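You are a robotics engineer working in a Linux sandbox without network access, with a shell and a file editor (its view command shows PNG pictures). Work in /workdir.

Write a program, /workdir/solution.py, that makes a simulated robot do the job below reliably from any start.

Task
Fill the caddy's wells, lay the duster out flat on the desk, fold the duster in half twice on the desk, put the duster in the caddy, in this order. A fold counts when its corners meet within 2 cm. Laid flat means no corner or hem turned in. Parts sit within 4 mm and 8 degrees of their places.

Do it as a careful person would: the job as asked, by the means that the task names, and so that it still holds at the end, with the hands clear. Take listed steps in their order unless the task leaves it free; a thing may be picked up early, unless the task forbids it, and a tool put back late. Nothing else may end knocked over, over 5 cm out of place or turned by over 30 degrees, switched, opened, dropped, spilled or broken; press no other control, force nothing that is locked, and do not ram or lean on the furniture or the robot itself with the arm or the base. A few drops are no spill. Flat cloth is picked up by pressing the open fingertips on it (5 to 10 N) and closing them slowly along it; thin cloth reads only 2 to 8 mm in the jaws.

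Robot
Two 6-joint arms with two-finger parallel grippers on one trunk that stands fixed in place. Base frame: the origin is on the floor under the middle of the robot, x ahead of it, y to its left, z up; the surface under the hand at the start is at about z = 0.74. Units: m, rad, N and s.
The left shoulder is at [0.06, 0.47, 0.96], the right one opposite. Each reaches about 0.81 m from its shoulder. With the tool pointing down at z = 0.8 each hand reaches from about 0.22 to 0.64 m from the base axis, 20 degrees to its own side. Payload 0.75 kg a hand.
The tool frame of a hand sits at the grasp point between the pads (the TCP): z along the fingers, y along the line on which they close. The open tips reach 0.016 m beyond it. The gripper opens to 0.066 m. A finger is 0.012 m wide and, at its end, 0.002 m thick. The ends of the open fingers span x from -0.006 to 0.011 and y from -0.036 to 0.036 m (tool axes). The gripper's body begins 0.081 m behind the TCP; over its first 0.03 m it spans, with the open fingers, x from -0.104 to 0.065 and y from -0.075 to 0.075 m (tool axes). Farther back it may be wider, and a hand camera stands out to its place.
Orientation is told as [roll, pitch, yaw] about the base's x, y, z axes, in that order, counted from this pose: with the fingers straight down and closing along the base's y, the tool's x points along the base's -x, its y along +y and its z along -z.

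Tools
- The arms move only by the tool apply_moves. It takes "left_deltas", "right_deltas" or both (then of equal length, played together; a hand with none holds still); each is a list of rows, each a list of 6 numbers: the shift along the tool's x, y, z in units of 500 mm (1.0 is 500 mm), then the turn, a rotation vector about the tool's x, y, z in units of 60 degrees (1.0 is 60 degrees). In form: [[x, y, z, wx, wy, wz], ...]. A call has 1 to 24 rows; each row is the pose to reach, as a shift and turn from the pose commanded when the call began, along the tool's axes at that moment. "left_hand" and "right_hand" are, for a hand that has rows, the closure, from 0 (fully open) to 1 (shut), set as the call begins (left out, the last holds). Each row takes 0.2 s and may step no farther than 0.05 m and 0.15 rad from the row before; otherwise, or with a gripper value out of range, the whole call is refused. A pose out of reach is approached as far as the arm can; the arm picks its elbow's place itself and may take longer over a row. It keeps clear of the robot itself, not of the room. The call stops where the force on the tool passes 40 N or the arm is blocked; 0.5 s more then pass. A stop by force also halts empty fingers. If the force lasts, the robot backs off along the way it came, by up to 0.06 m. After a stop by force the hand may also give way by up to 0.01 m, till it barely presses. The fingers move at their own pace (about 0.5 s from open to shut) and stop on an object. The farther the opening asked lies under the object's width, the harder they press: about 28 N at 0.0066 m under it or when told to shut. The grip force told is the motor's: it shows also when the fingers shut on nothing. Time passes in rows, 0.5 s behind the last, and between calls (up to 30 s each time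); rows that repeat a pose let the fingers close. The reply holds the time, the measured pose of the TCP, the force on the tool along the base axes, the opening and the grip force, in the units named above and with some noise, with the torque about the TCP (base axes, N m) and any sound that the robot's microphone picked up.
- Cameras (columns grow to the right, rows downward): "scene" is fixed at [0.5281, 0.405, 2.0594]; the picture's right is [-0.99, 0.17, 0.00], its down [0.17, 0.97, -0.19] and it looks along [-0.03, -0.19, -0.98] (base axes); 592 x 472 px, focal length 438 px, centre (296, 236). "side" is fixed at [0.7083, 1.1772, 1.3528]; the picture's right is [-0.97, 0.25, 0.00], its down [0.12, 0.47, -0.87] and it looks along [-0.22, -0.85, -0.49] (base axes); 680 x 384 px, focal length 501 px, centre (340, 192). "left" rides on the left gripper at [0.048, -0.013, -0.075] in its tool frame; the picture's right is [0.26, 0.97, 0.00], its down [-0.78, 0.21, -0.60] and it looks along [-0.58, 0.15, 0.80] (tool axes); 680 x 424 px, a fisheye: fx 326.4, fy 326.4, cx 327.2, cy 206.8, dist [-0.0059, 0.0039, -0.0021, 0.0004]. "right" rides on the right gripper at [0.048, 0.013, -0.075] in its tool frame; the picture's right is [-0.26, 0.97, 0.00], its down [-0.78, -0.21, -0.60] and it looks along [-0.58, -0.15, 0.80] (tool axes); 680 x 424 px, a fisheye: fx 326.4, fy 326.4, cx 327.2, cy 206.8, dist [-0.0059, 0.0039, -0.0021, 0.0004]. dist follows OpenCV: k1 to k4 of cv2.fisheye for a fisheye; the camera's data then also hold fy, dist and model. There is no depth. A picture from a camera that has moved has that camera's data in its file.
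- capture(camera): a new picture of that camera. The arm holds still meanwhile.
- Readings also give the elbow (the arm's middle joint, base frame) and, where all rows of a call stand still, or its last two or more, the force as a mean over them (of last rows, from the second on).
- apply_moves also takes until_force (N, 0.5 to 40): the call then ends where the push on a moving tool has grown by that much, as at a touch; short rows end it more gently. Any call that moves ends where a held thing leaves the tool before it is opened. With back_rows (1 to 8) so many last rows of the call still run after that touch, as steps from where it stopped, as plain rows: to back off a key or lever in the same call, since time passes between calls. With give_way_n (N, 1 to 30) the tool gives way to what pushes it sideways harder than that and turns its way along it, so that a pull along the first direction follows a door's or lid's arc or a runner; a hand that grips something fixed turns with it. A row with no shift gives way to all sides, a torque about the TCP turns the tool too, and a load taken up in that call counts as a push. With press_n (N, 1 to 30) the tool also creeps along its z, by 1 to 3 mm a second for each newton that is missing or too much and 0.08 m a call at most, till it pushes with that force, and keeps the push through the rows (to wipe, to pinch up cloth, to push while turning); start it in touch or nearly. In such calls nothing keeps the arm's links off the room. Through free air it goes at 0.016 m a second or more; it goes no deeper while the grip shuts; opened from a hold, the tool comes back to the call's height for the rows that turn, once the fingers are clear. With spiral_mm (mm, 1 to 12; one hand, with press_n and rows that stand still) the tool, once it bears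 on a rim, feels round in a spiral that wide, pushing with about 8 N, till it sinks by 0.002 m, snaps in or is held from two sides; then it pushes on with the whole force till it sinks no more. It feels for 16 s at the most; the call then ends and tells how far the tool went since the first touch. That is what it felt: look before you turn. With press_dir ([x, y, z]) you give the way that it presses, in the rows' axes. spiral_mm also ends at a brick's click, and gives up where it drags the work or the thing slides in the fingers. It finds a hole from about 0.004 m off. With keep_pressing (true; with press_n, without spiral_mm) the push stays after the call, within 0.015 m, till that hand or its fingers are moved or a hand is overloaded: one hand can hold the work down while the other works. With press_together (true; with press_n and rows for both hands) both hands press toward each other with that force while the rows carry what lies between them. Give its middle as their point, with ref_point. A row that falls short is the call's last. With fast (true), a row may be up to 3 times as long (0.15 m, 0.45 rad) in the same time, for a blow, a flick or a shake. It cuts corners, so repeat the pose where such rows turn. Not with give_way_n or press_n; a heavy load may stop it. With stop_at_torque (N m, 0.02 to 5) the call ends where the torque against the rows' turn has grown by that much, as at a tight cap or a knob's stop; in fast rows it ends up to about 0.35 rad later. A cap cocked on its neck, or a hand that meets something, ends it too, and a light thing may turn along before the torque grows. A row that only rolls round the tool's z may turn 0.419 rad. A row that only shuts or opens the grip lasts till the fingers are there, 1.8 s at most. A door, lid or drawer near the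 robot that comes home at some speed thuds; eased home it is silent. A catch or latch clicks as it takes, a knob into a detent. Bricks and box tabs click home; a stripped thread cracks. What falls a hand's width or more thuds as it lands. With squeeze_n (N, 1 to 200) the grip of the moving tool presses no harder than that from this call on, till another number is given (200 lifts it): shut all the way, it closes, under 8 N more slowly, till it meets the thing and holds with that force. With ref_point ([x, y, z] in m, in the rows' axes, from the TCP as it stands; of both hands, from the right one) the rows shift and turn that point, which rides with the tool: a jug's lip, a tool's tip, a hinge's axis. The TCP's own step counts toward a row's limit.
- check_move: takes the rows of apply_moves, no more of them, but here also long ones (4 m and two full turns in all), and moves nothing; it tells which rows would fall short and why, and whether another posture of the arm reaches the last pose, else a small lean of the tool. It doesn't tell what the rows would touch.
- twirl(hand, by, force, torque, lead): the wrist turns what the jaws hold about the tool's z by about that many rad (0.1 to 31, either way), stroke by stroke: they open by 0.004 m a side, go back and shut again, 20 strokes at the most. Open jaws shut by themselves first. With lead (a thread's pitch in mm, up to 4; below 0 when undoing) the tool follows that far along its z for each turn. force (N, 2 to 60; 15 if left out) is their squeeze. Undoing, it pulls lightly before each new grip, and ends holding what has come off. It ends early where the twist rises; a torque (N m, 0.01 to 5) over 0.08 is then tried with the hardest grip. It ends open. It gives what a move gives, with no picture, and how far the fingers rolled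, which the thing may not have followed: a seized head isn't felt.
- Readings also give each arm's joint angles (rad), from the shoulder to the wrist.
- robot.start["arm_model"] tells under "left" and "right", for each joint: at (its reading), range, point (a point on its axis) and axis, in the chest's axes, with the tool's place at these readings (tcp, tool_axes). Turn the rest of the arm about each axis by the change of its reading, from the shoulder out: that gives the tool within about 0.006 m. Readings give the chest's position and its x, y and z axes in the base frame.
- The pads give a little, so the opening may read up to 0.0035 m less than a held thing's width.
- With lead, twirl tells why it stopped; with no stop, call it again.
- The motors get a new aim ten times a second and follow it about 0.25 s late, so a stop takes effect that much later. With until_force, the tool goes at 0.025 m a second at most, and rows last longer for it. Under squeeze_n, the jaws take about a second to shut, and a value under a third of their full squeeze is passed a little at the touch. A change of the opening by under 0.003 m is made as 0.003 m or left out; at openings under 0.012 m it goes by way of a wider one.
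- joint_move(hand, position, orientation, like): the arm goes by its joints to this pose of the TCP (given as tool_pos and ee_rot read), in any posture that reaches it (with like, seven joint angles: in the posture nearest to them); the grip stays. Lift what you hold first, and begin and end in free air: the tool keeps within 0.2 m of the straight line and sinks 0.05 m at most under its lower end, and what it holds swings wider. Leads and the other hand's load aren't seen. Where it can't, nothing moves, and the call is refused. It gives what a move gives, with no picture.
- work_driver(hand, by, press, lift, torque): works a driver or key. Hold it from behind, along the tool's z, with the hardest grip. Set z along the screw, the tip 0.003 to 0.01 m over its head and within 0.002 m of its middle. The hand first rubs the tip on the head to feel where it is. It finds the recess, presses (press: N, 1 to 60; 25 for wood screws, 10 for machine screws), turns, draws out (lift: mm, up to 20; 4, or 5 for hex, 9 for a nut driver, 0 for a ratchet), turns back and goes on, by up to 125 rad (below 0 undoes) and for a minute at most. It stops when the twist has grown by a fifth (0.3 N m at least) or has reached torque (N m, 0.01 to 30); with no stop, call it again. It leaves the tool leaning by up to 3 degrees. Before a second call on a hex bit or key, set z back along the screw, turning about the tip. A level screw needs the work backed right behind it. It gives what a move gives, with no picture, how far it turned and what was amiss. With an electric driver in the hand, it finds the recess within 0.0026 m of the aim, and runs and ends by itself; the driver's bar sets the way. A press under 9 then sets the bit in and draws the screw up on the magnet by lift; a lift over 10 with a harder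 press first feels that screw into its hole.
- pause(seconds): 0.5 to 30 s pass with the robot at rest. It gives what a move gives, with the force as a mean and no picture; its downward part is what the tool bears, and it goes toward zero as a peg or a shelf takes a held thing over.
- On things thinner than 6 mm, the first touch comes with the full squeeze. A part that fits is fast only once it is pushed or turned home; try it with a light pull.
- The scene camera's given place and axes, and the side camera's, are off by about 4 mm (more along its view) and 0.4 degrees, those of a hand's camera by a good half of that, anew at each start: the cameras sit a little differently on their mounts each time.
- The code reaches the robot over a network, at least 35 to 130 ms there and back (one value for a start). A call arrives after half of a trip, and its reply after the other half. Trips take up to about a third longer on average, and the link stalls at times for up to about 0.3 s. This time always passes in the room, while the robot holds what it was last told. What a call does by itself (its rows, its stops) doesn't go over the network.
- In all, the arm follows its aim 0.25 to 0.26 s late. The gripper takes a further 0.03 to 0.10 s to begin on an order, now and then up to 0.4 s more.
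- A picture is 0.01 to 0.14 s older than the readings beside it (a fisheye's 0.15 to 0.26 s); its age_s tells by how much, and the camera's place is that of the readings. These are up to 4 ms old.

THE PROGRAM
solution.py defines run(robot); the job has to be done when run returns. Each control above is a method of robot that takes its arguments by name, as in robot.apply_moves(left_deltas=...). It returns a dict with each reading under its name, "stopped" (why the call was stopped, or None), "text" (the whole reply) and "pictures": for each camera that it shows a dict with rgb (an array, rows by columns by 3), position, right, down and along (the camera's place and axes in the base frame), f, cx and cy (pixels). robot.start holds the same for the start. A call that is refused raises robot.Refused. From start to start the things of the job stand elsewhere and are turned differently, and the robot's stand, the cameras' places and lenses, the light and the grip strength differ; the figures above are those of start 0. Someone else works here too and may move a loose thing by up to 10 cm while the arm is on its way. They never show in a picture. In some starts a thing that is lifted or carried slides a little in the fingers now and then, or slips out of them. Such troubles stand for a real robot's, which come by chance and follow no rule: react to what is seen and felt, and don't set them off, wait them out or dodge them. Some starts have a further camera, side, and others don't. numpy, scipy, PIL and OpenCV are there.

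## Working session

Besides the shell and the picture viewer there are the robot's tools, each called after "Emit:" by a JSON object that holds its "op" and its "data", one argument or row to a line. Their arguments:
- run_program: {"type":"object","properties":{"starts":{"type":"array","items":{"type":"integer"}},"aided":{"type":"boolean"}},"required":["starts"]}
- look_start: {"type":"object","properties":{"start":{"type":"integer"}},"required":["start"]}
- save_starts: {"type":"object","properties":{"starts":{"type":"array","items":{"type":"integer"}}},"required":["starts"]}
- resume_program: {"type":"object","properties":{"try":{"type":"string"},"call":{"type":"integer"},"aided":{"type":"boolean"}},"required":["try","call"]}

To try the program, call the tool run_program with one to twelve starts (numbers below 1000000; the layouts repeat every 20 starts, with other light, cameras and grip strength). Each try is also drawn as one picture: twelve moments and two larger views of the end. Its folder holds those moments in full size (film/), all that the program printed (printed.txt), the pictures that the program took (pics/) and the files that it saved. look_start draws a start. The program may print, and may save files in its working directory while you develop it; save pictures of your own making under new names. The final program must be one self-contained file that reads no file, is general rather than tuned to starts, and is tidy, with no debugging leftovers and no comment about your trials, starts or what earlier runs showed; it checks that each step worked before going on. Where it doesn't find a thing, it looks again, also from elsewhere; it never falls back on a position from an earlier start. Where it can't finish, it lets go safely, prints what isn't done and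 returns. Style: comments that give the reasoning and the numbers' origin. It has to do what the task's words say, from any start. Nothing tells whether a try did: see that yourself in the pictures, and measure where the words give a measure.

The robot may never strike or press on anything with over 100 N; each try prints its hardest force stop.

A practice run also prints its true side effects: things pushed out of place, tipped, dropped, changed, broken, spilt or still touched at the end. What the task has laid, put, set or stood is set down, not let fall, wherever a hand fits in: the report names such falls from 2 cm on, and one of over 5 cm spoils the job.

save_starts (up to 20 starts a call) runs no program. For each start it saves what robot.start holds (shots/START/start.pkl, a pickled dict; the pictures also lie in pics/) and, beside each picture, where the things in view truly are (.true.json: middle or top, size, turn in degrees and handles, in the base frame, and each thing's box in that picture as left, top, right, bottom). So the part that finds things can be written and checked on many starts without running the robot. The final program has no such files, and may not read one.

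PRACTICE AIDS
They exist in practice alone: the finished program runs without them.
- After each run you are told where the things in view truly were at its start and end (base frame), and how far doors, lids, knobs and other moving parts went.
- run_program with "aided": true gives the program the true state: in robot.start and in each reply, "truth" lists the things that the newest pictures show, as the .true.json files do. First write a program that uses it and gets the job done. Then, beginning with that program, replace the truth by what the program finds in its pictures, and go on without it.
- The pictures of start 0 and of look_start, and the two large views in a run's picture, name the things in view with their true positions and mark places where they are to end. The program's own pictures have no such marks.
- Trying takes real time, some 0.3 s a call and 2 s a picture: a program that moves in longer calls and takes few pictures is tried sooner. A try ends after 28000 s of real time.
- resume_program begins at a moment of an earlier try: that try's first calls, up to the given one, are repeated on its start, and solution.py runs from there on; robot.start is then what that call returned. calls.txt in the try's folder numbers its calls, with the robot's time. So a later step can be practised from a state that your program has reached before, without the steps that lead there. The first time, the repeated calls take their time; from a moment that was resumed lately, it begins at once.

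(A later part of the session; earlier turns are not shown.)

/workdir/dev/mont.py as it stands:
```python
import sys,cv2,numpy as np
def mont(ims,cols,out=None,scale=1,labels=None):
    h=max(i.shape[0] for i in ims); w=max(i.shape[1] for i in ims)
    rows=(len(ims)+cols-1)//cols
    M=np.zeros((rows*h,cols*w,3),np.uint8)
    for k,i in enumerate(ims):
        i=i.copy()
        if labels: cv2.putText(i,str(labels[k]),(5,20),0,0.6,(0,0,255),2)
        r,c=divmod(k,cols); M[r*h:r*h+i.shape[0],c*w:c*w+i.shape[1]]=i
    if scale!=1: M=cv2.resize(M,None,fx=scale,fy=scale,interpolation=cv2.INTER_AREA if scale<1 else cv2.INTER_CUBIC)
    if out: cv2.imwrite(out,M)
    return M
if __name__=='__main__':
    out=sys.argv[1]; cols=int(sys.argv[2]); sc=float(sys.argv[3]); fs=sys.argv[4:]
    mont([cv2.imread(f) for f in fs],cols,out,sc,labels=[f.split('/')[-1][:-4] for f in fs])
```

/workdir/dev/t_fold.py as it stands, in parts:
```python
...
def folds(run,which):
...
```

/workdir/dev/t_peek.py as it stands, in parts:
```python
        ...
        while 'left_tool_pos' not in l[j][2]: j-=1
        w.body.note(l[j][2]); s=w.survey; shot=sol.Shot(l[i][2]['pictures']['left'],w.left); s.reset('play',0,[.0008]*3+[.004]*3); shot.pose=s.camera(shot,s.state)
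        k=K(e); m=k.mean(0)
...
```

View /workdir/a.png

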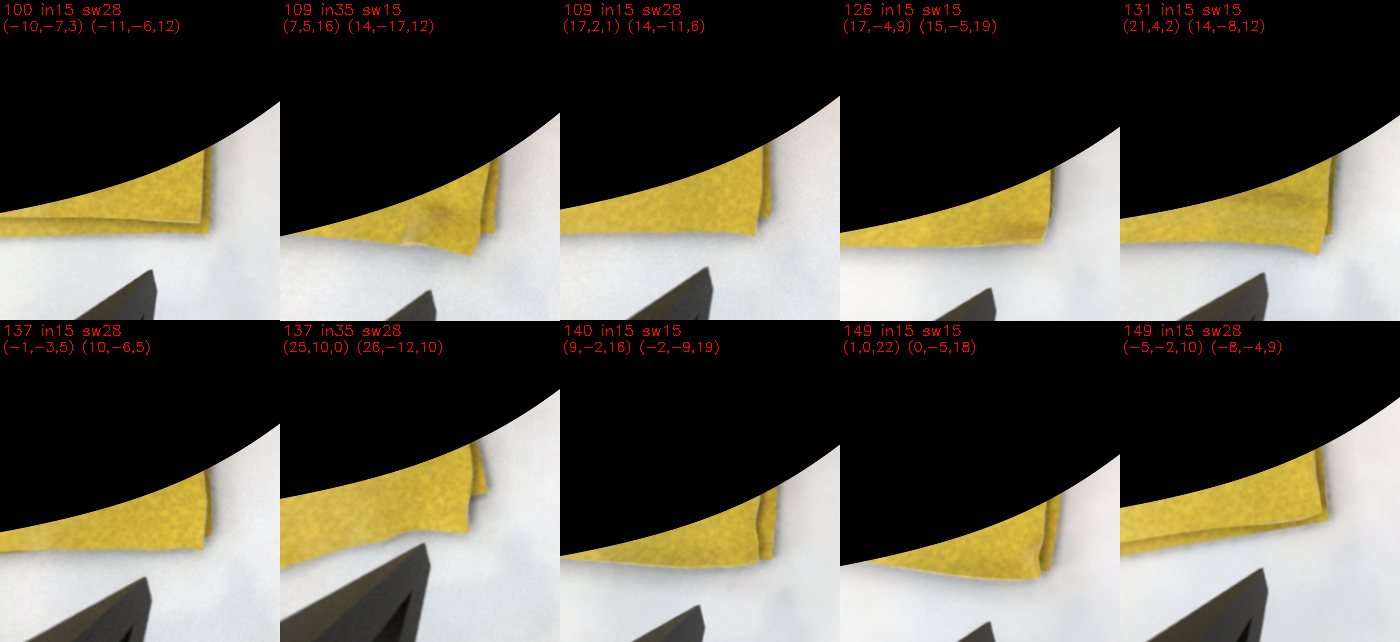

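```bash
cd /workdir/dev && cat > t_pinch.py <<'E'
from t_fold import *
for run in sys.argv[1:]:
    for w,l,txt,pre,c,caps,o,e,K,tip in folds(run,'fold1'):
        k=K(pre); s=np.argsort(k[:,0]); near=s[:2][np.argsort(k[s[:2],1])]; far=s[2:][np.argsort(k[s[2:],1])]
        for j,a in enumerate((w.right,w.left)):
            n,f=near[j],far[j]; L=caps[j]; m=(tip(c,a)-k[n])[0]-(K(L)[f]-k[f])[0]-.08
            out=[]
            for i in (c-1,c):
                t=tip(i,a); H=a.pose; y=H[:3,1]*np.sign(H[0,1]); out.append('h %.1f dz %.1f f %4.1f w %.1f'%(t[2]*1000,y[2]*39,a.force[2],a.width*1000))
            cmd=l[c-1][1]
            print(run[9:],a.name[0],'m %3d'%(m*1000),' | '.join(out),'ncalls',c-pre,'corner z %d'%(k[n,2]*1000),'t %.1f'%(l[c][2]['t']-l[c-1][2]['t']), 'grip %.0f'%l[c][2][a.name+'_grip_force'])
E
python3 t_pinch.py 019_start{100,109,126,131,137,140,149} 017_start{60,66,71,77,89}
```

```text
100 r m  10 h 4.6 dz 4.6 f 11.3 w 39.1 | h 6.8 dz 4.7 f  9.7 w 2.3 ncalls 7 corner z 5 t 1.5 grip 33
100 l m  12 h 4.0 dz 4.5 f 13.5 w 38.9 | h 4.4 dz 4.5 f 12.5 w 2.6 ncalls 7 corner z 3 t 1.5 grip 33
109 r m  17 h 5.6 dz 4.6 f 11.6 w 39.4 | h 5.3 dz 4.8 f  8.4 w 3.0 ncalls 5 corner z 3 t 1.4 grip 23
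109 l m  23 h 4.8 dz 4.6 f  9.1 w 39.0 | h 5.2 dz 4.5 f  6.8 w 3.8 ncalls 5 corner z 5 t 1.4 grip 23
109 r m  16 h 5.1 dz 4.6 f 13.3 w 39.0 | h 4.9 dz 4.9 f 11.5 w 3.2 ncalls 3 corner z 3 t 1.4 grip 23
109 l m   5 h 5.0 dz 4.5 f 11.8 w 39.0 | h 5.0 dz 4.6 f 12.9 w 7.2 ncalls 3 corner z 27 t 1.4 grip 23
126 r m  23 h 0.7 dz 4.6 f 12.6 w 38.8 | h 0.4 dz 4.8 f 12.6 w 3.4 ncalls 5 corner z 4 t 1.4 grip 30
126 l m  29 h 4.1 dz 4.6 f  9.8 w 38.8 | h 4.2 dz 4.5 f  8.6 w 3.7 ncalls 5 corner z 3 t 1.4 grip 30
131 r m  36 h 2.8 dz 4.5 f  8.8 w 38.9 | h 2.9 dz 4.7 f  7.0 w 3.2 ncalls 7 corner z 8 t 1.4 grip 33
131 l m  20 h 4.8 dz 4.6 f 13.4 w 39.6 | h 5.0 dz 5.0 f 10.1 w 3.2 ncalls 7 corner z 3 t 1.4 grip 33
137 r m   9 h 6.0 dz 4.4 f  8.7 w 39.6 | h 6.3 dz 4.8 f  7.8 w 2.9 ncalls 5 corner z 6 t 1.4 grip 32
137 l m  12 h 3.2 dz 4.7 f 12.6 w 38.9 | h 3.7 dz 4.6 f 12.0 w 5.0 ncalls 5 corner z 23 t 1.4 grip 33
137 r m  21 h 6.5 dz 4.5 f 12.2 w 38.9 | h 6.5 dz 4.9 f  8.1 w 3.2 ncalls 6 corner z 7 t 1.4 grip 33
137 l m  28 h 3.5 dz 4.6 f  9.9 w 39.6 | h 3.4 dz 4.6 f  7.3 w 2.9 ncalls 6 corner z 6 t 1.4 grip 33
140 r m  27 h 3.9 dz 4.7 f 12.0 w 38.5 | h 4.3 dz 4.9 f  9.0 w 2.9 ncalls 4 corner z 3 t 1.4 grip 33
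140 l m  29 h 3.4 dz 4.4 f 10.5 w 39.6 | h 3.6 dz 4.5 f 11.5 w 2.9 ncalls 4 corner z 5 t 1.4 grip 34
149 r m  32 h 5.8 dz 4.6 f 10.5 w 38.6 | h 6.2 dz 4.7 f  7.9 w 2.8 ncalls 5 corner z 3 t 1.4 grip 33
149 l m  22 h 4.4 dz 4.4 f  9.2 w 39.1 | h 4.8 dz 4.4 f  8.1 w 2.8 ncalls 5 corner z 5 t 1.4 grip 33
149 r m  10 h 5.4 dz 4.5 f 11.4 w 38.6 | h 5.0 dz 4.7 f 12.0 w 2.8 ncalls 6 corner z 5 t 1.5 grip 33
149 l m  11 h 4.4 dz 4.5 f 11.7 w 39.6 | h 6.6 dz 4.9 f 11.7 w 2.3 ncalls 6 corner z 5 t 1.5 grip 33
60 r m  26 h 3.6 dz 4.4 f 10.5 w 38.4 | h 3.5 dz 4.7 f  9.0 w 4.2 ncalls 4 corner z 3 t 1.4 grip 25
60 l m  20 h 4.7 dz 4.5 f 13.4 w 39.1 | h 4.9 dz 4.7 f 12.9 w 4.6 ncalls 4 corner z 5 t 1.4 grip 26
66 r m  20 h -0.1 dz 4.6 f 10.2 w 39.6 | h 0.5 dz 5.0 f  9.3 w 4.3 ncalls 6 corner z 8 t 1.6 grip 29
66 l m  14 h 2.1 dz 4.1 f 12.5 w 39.9 | h 2.7 dz 4.2 f 14.4 w 5.6 ncalls 6 corner z 3 t 1.6 grip 29
71 r m  37 h 3.7 dz 4.5 f 11.5 w 39.2 | h 4.2 dz 4.6 f  7.8 w 3.6 ncalls 4 corner z 3 t 1.4 grip 26
71 l m  31 h 3.6 dz 4.5 f 12.2 w 40.0 | h 3.8 dz 4.8 f 10.2 w 3.6 ncalls 4 corner z 5 t 1.4 grip 26
77 r m  21 h 2.3 dz 4.5 f 10.9 w 39.8 | h 2.7 dz 4.8 f  9.8 w 2.6 ncalls 5 corner z 3 t 1.4 grip 31
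77 l m  26 h 4.2 dz 4.5 f 10.3 w 39.4 | h 4.9 dz 4.6 f  8.0 w 4.0 ncalls 5 corner z 3 t 1.4 grip 30
89 r m  34 h 4.4 dz 4.4 f 10.4 w 39.5 | h 4.9 dz 4.5 f  9.0 w 3.9 ncalls 5 corner z 5 t 1.5 grip 33
89 l m  21 h 5.3 dz 4.8 f 13.3 w 39.0 | h 5.9 dz 4.8 f 13.7 w 5.2 ncalls 5 corner z 4 t 1.5 grip 33
```

```bash
cd /workdir/dev && cat > t_pleat.py <<'E'
from t_fold import *
from mont import mont
import cv2
ims=[]
for run in sys.argv[1:]:
    for w,l,txt,pre,c,caps,o,e,K,tip in folds(run,'fold1'):
        k=K(pre); s=np.argsort(k[:,0]); near=s[:2][np.argsort(k[s[:2],1])]; far=s[2:][np.argsort(k[s[2:],1])]
        for j,a in enumerate((w.right,w.left)):
            n,f=near[j],far[j]; L=caps[j]; m=(tip(c,a)-k[n])[0]-(K(L)[f]-k[f])[0]-.08
            tt=(K(e)[n]-tip(o-1,a)-K(e)[f]+K(L)[f])[0]
            im=np.asarray(l[L][2]['pictures'][a.name]['rgb'])[...,::-1]
            cx=327+(-20 if j==0 else 20); im=im[30:230,cx-75:cx+75]
            if j==0: im=im[:,::-1]
            im=cv2.resize(np.clip(im*1.3,0,255).astype(np.uint8),None,fx=1.5,fy=1.5,interpolation=cv2.INTER_CUBIC)
            cv2.putText(im,'%s%s m%d t%d w%.1f'%(run[9:],a.name[0],m*1000,tt*1000,a.width*1000),(2,290),0,.55,(255,255,255),1); ims.append((m,im))
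mont([i for _,i in sorted(ims,key=lambda x:x[0])],7,'/workdir/a.png',1)
E
python3 t_pleat.py 019_start{100,109,126,131,137,140,149}
```

```text
(no output)
```

View /workdir/a.png

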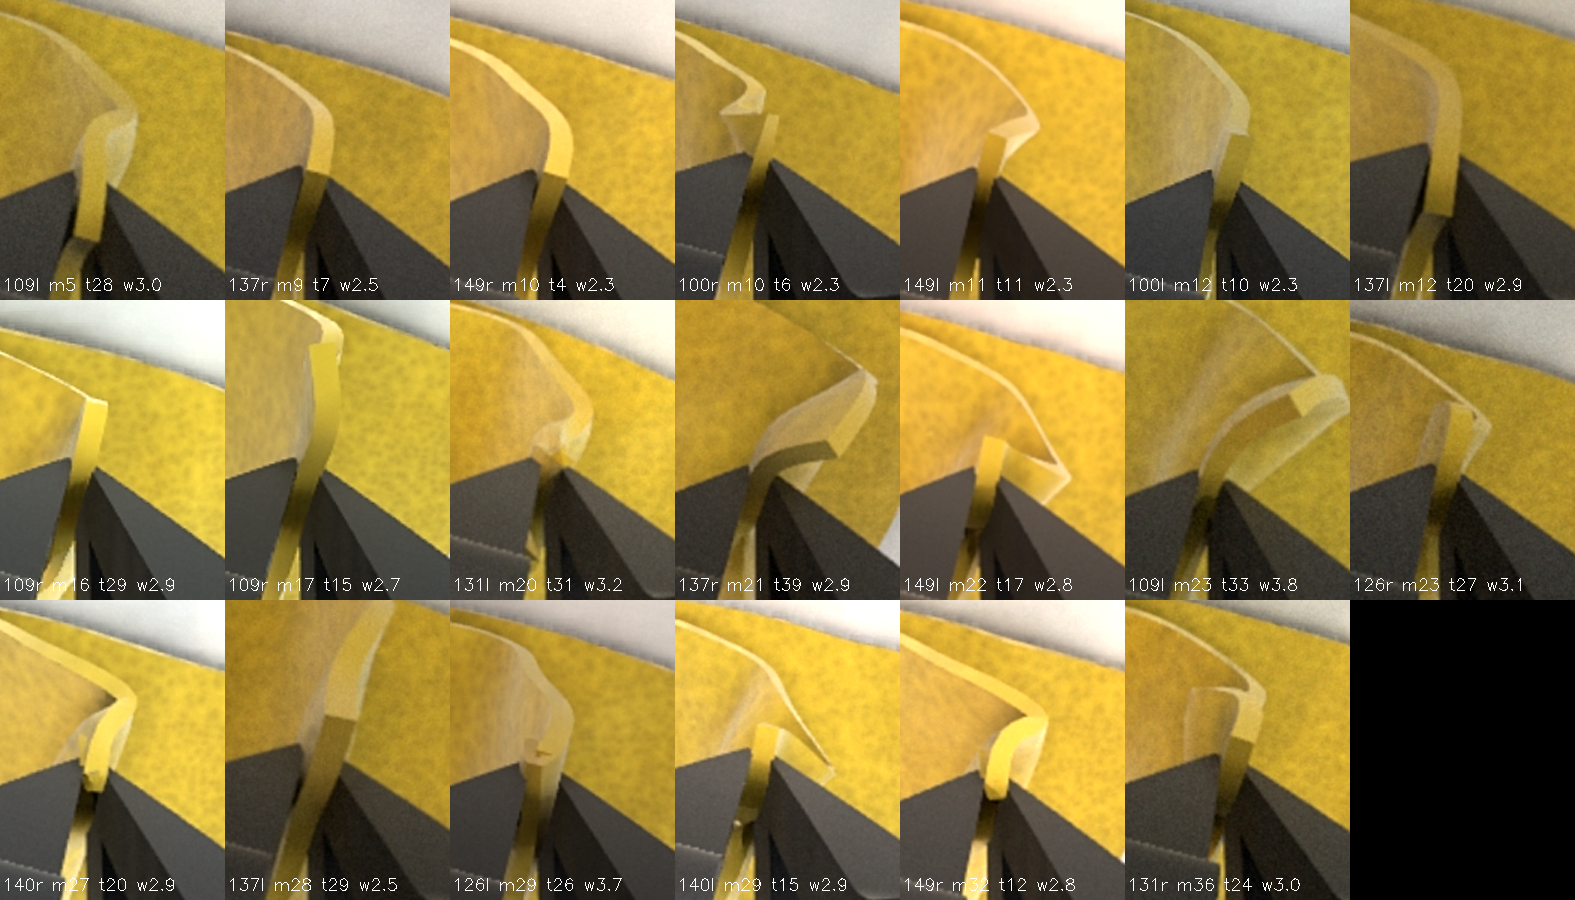

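```bash
cd /workdir/dev && cat > t_peek.py <<'E'
from t_fold import *
from mont import mont
import cv2
ims=[]; which=sys.argv[1]
for run in sys.argv[2:]:
    for w,l,txt,pre,c,caps,o,e,K,tip in folds(run,which):
      for i in (caps[0],min(i for i in range(e+1,len(l)) if l[i][0]=='capture')):
        im=np.asarray(l[i][2]['pictures']['left']['rgb'])[...,::-1]; im=np.ascontiguousarray(im[:300,130:530])
        cv2.putText(im,run[9:]+' '+txt.split(' (')[0],(2,274),0,.5,(0,0,255),1); cv2.putText(im,' '.join(re.findall(r'\(\S+\)',txt)[:2 if which=='fold1' else 3]),(2,292),0,.5,(0,0,255),1); ims.append(im)
mont(ims,4,'/workdir/a.png',1)
E
python3 t_peek.py fold2 019_start{100,109,137,149}
```

```text
(no output)
```

View /workdir/a.png

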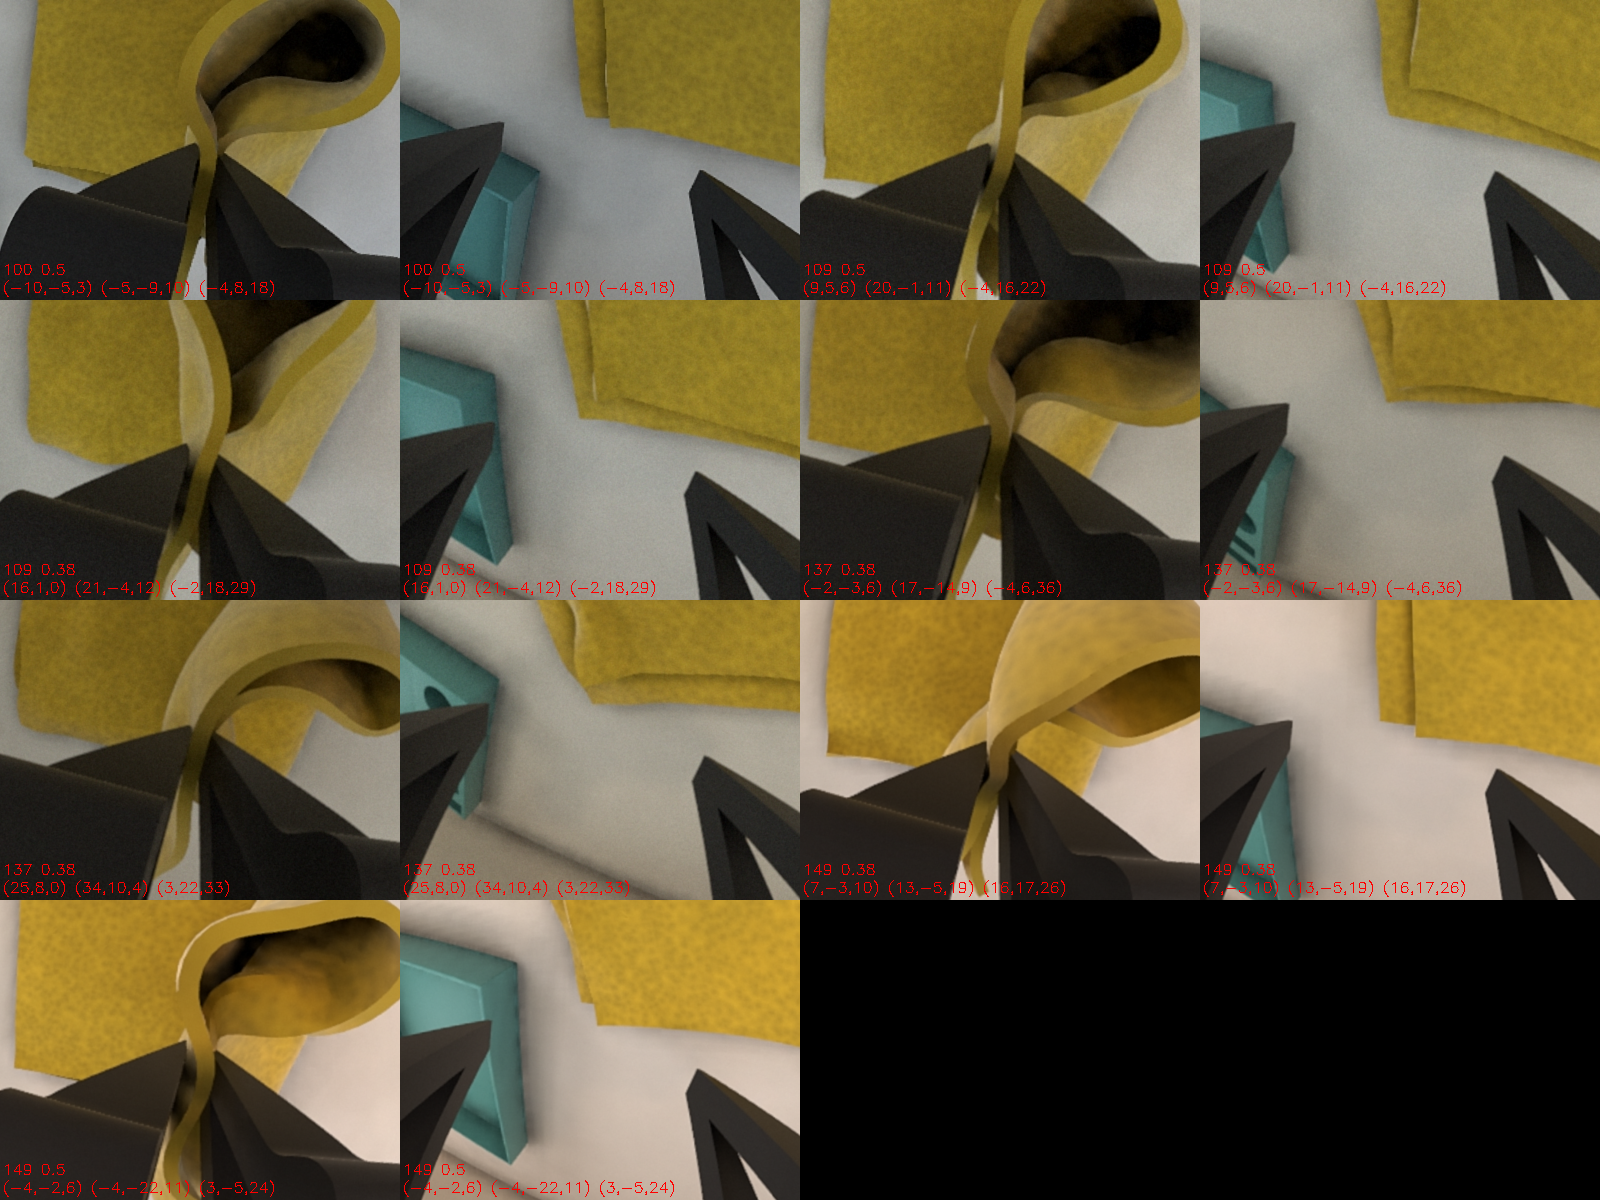

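```bash
cd /workdir && wc -l src/*.py && cat src/00_head.py src/10_geometry.py src/20_arms.py
```

```text
     7 src/00_head.py
   101 src/10_geometry.py
   241 src/20_arms.py
   189 src/30_camera.py
    50 src/35_solids.py
   193 src/40_survey.py
   113 src/45_outline.py
   188 src/47_things.py
   119 src/50_worker.py
   158 src/60_caddy.py
   305 src/65_fill.py
   183 src/70_pinch.py
   157 src/75_duster.py
   119 src/78_fold.py
  2123 total
"""Fill the caddy's wells, spread the duster, fold it twice and lay it in the caddy."""
import itertools

import cv2
import numpy as np
from scipy.spatial.transform import Rotation

# ---------------------------------------------------------------------------------------------
# Geometry. Poses are 4 x 4 matrices, lengths are in m, angles in rad.
# ---------------------------------------------------------------------------------------------
UP = np.array([0.0, 0.0, 1.0])
DOWN_AXES = np.diag([-1.0, 1.0, -1.0])      # the tool's axes at roll = pitch = yaw = 0
DESK_Z = 0.74


class Trouble(Exception):
    """A step can't be done; the text tells which."""


def turn(vector):
    return cv2.Rodrigues(np.asarray(vector, float))[0]


def turn_vector(matrix):
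    return Rotation.from_matrix(matrix).as_rotvec()


def about_z(angle):
    c, s = np.cos(angle), np.sin(angle)
    return np.array([[c, -s, 0], [s, c, 0], [0, 0, 1]])


def about_y(angle):
    c, s = np.cos(angle), np.sin(angle)
    return np.array([[c, 0, s], [0, 1, 0], [-s, 0, c]])


def pose(position, axes=np.eye(3)):
    matrix = np.eye(4)
    matrix[:3, :3], matrix[:3, 3] = axes, position
    return matrix


def nudge(six):
    """The pose of a small shift and rotation vector."""
    return pose(six[:3], turn(six[3:]))


def on_desk(place):
    """The pose of a thing that stands on the desk at (x, y, yaw)."""
    return pose([place[0], place[1], DESK_Z], about_z(place[2]))


def inverse(matrix):
    return pose(-matrix[:3, :3].T @ matrix[:3, 3], matrix[:3, :3].T)


def carry(matrix, points):
    return np.asarray(points, float) @ matrix[:3, :3].T + matrix[:3, 3]


def shifted(matrix, shift):
    return pose(matrix[:3, 3] + shift, matrix[:3, :3])


def tool_axes(yaw, lean=0.0):
    """Fingers down, leaning their tips toward the heading yaw; they close across that heading."""
    return about_z(yaw) @ about_y(-lean) @ DOWN_AXES


def wrap(angle):
    return (angle + np.pi) % (2 * np.pi) - np.pi


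def heading(vector):
    return np.arctan2(vector[1], vector[0])


def toward(angle):
    return np.array([np.cos(angle), np.sin(angle)])


def norm(vector):
    return np.linalg.norm(vector, axis=-1)


def unit(vector):
    return vector / (norm(vector)[..., None] + 1e-12)


def gap(a, b):
    """The distance and the angle between two poses."""
    cosine = (np.trace(a[:3, :3].T @ b[:3, :3]) - 1) / 2
    return norm(a[:3, 3] - b[:3, 3]), np.arccos(np.clip(cosine, -1, 1))


def between(a, b, part):
    spin = turn_vector(b[:3, :3] @ a[:3, :3].T)
    return pose(a[:3, 3] + part * (b[:3, 3] - a[:3, 3]), turn(part * spin) @ a[:3, :3])


def line(a, b, step=0.03, count=None):
    """The poses of a straight move from a (left out) to b."""
    distance, angle = gap(a, b)
    count = count or max(1, int(np.ceil(max(distance / step, angle / 0.11))))
    return [between(a, b, k / count) for k in range(1, count + 1)]


# ---------------------------------------------------------------------------------------------
# The arms. The links' lengths and the joints' ranges are those of robot.start["arm_model"].
# ---------------------------------------------------------------------------------------------
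UPPER_ARM, UPPER_ARM_KINK, FOREARM, HAND_LENGTH = 0.3059, 0.1965, 0.3, 0.2
JOINT_LOW = np.array([-3.0, -1.75, 0.33, -2.95, -1.75, -2.95])   # the elbow stays a little bent
JOINT_HIGH = np.array([3.0, 1.17, 3.0, 2.95, 2.1, 2.95])
FULL_OPENING = 0.066
TIP_LENGTH = 0.016                          # from the TCP to the fingers' ends


class Arm:
    """One arm. Its joint angles are counted as the right arm's; the left one is its mirror."""

    def __init__(self, name):
        self.name = name
        self.side = 1 if name == "left" else -1
        self.signs = np.array([-self.side, 1, 1, -self.side, 1, -self.side])
        self.shoulder = np.array([0.06, 0.47 * self.side, 0.96])
        self.offsets = np.zeros(6)          # true minus read angles, found by the Survey
        self.aim = None                     # the pose that was last commanded
        self.aim_joints = None
        self.drift = np.zeros((2, 6))       # what lag() lacks, for falling and rising angles

    def note(self, reply):
        angles = np.array(reply[self.name + "_joint angles"])
        self.joints = angles[[0, 1, 3, 4, 5, 6]] * self.signs
        axes = Rotation.from_euler("xyz", reply[self.name + "_ee_rot"]).as_matrix() @ DOWN_AXES
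        self.read = pose(reply[self.name + "_tool_pos"], axes)
        self.width = reply[self.name + "_width"]
        self.force = np.array(reply[self.name + "_force"])

    def links(self, joints):
        """The elbow's place, the wrist's place and the tool's pose."""
        base = about_z(joints[0])
        forearm = base @ about_y(joints[1] + joints[2])
        axes = forearm @ about_z(joints[3]) @ about_y(joints[4]) @ about_z(joints[5])
        elbow = self.shoulder + UPPER_ARM * (base @ about_y(joints[1] + UPPER_ARM_KINK))[:, 2]
        wrist = elbow + FOREARM * forearm[:, 2]
        return elbow, wrist, pose(wrist + HAND_LENGTH * axes[:, 2], axes)

    def forward(self, joints):
        return self.links(joints)[2]

    def solve(self, target):
        """The true joint angles for a tool pose (elbow up, wrist bent down), or None."""
        reach = target[:3, 3] - HAND_LENGTH * target[:3, 2] - self.shoulder
        cosine = (reach @ reach - UPPER_ARM ** 2 - FOREARM ** 2) / (2 * UPPER_ARM * FOREARM)
        if abs(cosine) > 1:
            return None
        bend = np.arccos(cosine)
        rise = np.arctan2(norm(reach[:2]), reach[2]) - np.arctan2(
            FOREARM * np.sin(bend), UPPER_ARM + FOREARM * cosine)
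        wrist = (about_z(heading(reach)) @ about_y(rise + bend)).T @ target[:3, :3]
        joints = np.array([heading(reach), rise - UPPER_ARM_KINK, bend + UPPER_ARM_KINK,
                           heading(wrist[:, 2]), np.arccos(np.clip(wrist[2, 2], -1, 1)),
                           np.arctan2(wrist[2, 1], -wrist[2, 0])])
        read = joints - self.offsets
        return joints if np.all((read > JOINT_LOW) & (read < JOINT_HIGH)) else None

    def reaches(self, *targets):
        """Whether the arm can go through these poses with a spare bend in elbow and wrist."""
        last = None
        for target in targets:
            joints = self.solve(target)
            if joints is None or joints[2] < 0.48 or joints[4] < 0.3:
                return False
            if last is not None and np.abs(joints - last)[[3, 5]].max() > 2.2:
                return False                # the wrist would have to pass its end stop
            last = joints
        return True

    def over(self, target, z):
        """That pose raised to z, and drawn in if the arm is too short for it there (or None)."""
        inward = np.r_[unit((self.shoulder - target[:3, 3])[:2]), 0]
        raised = (shifted(target, UP * max(z - target[2, 3], 0) + inward * draw)
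                  for draw in np.arange(0, 0.15, 0.01))
        return next((where for where in raised if self.reaches(where)), None)

    def arc(self, a, b, step=0.03):
        """The poses from a (left out) to b when all joints turn evenly; all are in reach."""
        first, last = self.solve(a), self.solve(b)
        if first is None or last is None:
            return line(a, b, step)
        count = max(len(line(a, b, step)), int(np.abs(last - first).max() / 0.13) + 1)
        return [self.forward(joints) for joints in np.linspace(first, last, count + 1)[1:]]

    def correction(self, joints, offsets):
        """What turns a pose that is read at these angles into the true one."""
        return self.forward(joints + offsets) @ inverse(self.forward(joints))

    @property
    def pose(self):
        return self.correction(self.joints, self.offsets) @ self.read

    def lag(self, joints, way):
        """How far each joint rests from its command after turning this way (+1 or -1).

        Measured in free air: the shoulder sags and sticks the more, the farther the wrist is out.
        """
        out = norm((self.links(joints)[1] - self.shoulder)[:2])
        falling = np.array([0.002, 0.004 + 0.085 * out, 0.013, 0.002, 0.006, 0.006])
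        rising = np.array([-0.002, -0.017 + 0.05 * out, -0.0045, -0.002, -0.002, -0.006])
        return np.where(way > 0, rising + self.drift[1], falling + self.drift[0])

    def commands(self, path, dead=0.0008):
        """Joint commands, a row for each true pose, that lead each joint by its friction."""
        at = self.solve(self.pose)
        at = self.joints if at is None else at - self.offsets
        command, rows = self.aim_joints, []
        self.ways = np.zeros(6)
        for target in path:
            if target is not None:
                joints = self.solve(target)
                if joints is None:
                    raise Trouble(f"the {self.name} arm can't reach {target[:3, 3].round(2)}")
                joints = joints - self.offsets
                moves = np.abs(joints - at) > dead
                self.ways = np.where(moves, np.sign(joints - at), self.ways)
                command = np.where(moves, joints - self.lag(joints, joints - at), command)
                at = np.where(moves, joints, at)
            rows.append(command)
        self.goal_joints = at
        return rows

    def learn(self):
        """After a move in free air, take up part of what each joint has missed its goal by."""
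        at = self.solve(self.pose)
        if at is not None:
            miss = np.clip(at - self.offsets - self.goal_joints, -0.008, 0.008)
            for row, way in enumerate((-1, 1)):
                self.drift[row] += np.where(self.ways == way, 0.75 * miss, 0)
            self.drift = np.clip(self.drift, -0.02, 0.02)


class Body:
    """Moves the arms to true poses."""

    def __init__(self, robot):
        self.robot = robot
        self.left, self.right = Arm("left"), Arm("right")
        self.arms = (self.left, self.right)
        self.note(robot.start)
        for arm in self.arms:
            arm.aim, arm.aim_joints = arm.read, arm.joints

    def note(self, reply):
        for arm in self.arms:
            arm.note(reply)
        return reply["stopped"]

    def swing(self, arm, target):
        """Go by the joints, through free air. This also makes the commanded pose known anew."""
        commanded, arm.aim_joints = arm.aim_joints, arm.joints
        joints = arm.commands([target], dead=-1)[0]
        aim = arm.forward(joints)
        angles = Rotation.from_matrix(aim[:3, :3] @ DOWN_AXES).as_euler("xyz")
        try:
            stopped = self.note(self.robot.joint_move(
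                hand=arm.name, position=aim[:3, 3].tolist(), orientation=angles.tolist(),
                like=np.insert(joints * arm.signs, 2, 0.0).tolist()))
        except self.robot.Refused:
            arm.aim_joints = commanded
            return self.follow({arm: arm.arc(arm.pose, target)})
        arm.aim, arm.aim_joints = (arm.read, arm.joints) if stopped else (aim, joints)
        return stopped

    def follow(self, paths, openings=None, rest=0, free=False, **options):
        """Lead the hands through true poses, one a row (None: stay). Tells why it was stopped."""
        length = max(map(len, paths.values())) + rest
        stopped = self.play({arm: arm.commands(path + [None] * (length - len(path)))
                             for arm, path in paths.items()}, openings, **options)
        if free and not stopped:
            for arm in paths:
                arm.learn()
        return stopped

    def press(self, depths):
        """Lower the commands of hands that rest on something, so that they bear on it harder."""
        aims = {arm: arm.solve(shifted(arm.aim, -UP * depth)) for arm, depth in depths.items()}
        return self.play({arm: [arm.aim_joints if aim is None else aim] * 2
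                          for arm, aim in aims.items()})

    def play(self, commands, openings=None, **options):
        """Send rows of joint commands."""
        joints = {arm: [arm.aim_joints] + rows for arm, rows in commands.items()}
        rows = {arm: [] for arm in commands}
        for k in range(max(map(len, commands.values()))):
            # A row may step 0.05 m and 0.15 rad; longer steps are split, for both hands alike.
            for parts in itertools.count(1):
                pieces = {arm: np.linspace(q[k], q[k + 1], parts + 1) for arm, q in joints.items()}
                steps = [gap(arm.forward(a), arm.forward(b))
                         for arm, piece in pieces.items() for a, b in zip(piece, piece[1:])]
                if np.all(np.array(steps) < [0.048, 0.145]):
                    break
            for arm, piece in pieces.items():
                rows[arm] += list(piece[1:])
        for first in range(0, len(rows[arm]), 24):
            call, aims = dict(options), {}
            for arm in commands:
                aims[arm] = [arm.forward(q) for q in rows[arm][first:first + 24]]
                steps = [inverse(arm.aim) @ aim for aim in aims[arm]]
                call[arm.name + "_deltas"] = [
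                    np.r_[s[:3, 3] / 0.5, turn_vector(s[:3, :3]) / (np.pi / 3)].tolist()
                    for s in steps]
                if first == 0 and openings and arm in openings:
                    call[arm.name + "_hand"] = float(np.clip(1 - openings[arm] / FULL_OPENING, 0, 1))
            stopped = self.note(self.robot.apply_moves(**call))
            for arm in commands:
                if stopped:                 # the robot then commands the pose that it reads
                    arm.aim, arm.aim_joints = arm.read, arm.joints
                else:
                    arm.aim, arm.aim_joints = aims[arm][-1], rows[arm][first:first + 24][-1]
            if stopped:
                return stopped
        return None

    def go(self, targets, step=0.03, **options):
        """Move the hands in straight lines, arriving together."""
        count = max(len(line(arm.pose, target, step)) for arm, target in targets.items())
        return self.follow({arm: line(arm.pose, target, count=count)
                            for arm, target in targets.items()}, **options)

    def settle(self, targets, within=0.001, tries=3, **options):
        """Move in free air, and correct the move until the hands are there."""
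        for _ in range(tries):
            stopped = self.go(targets, rest=1, free=True, **options)
            misses = [gap(arm.pose, target) for arm, target in targets.items()]
            if stopped or all(d < within and a < 0.006 + 4 * within for d, a in misses):
                break
        return stopped

    def sink(self, arm, target, by=0.012):
        """Come down to a pose from above. Each joint then turns the same way as the last time, and
        as it will farther down, so that its friction is the same and what learn() took up holds."""
        above = shifted(target, UP * by)
        return self.go({arm: above}) or self.follow({arm: line(above, target, by / 3)}, rest=1, free=True)

    def grip(self, openings, rows=1, **options):
        return self.follow({arm: [None] * rows for arm in openings}, openings, **options)
```

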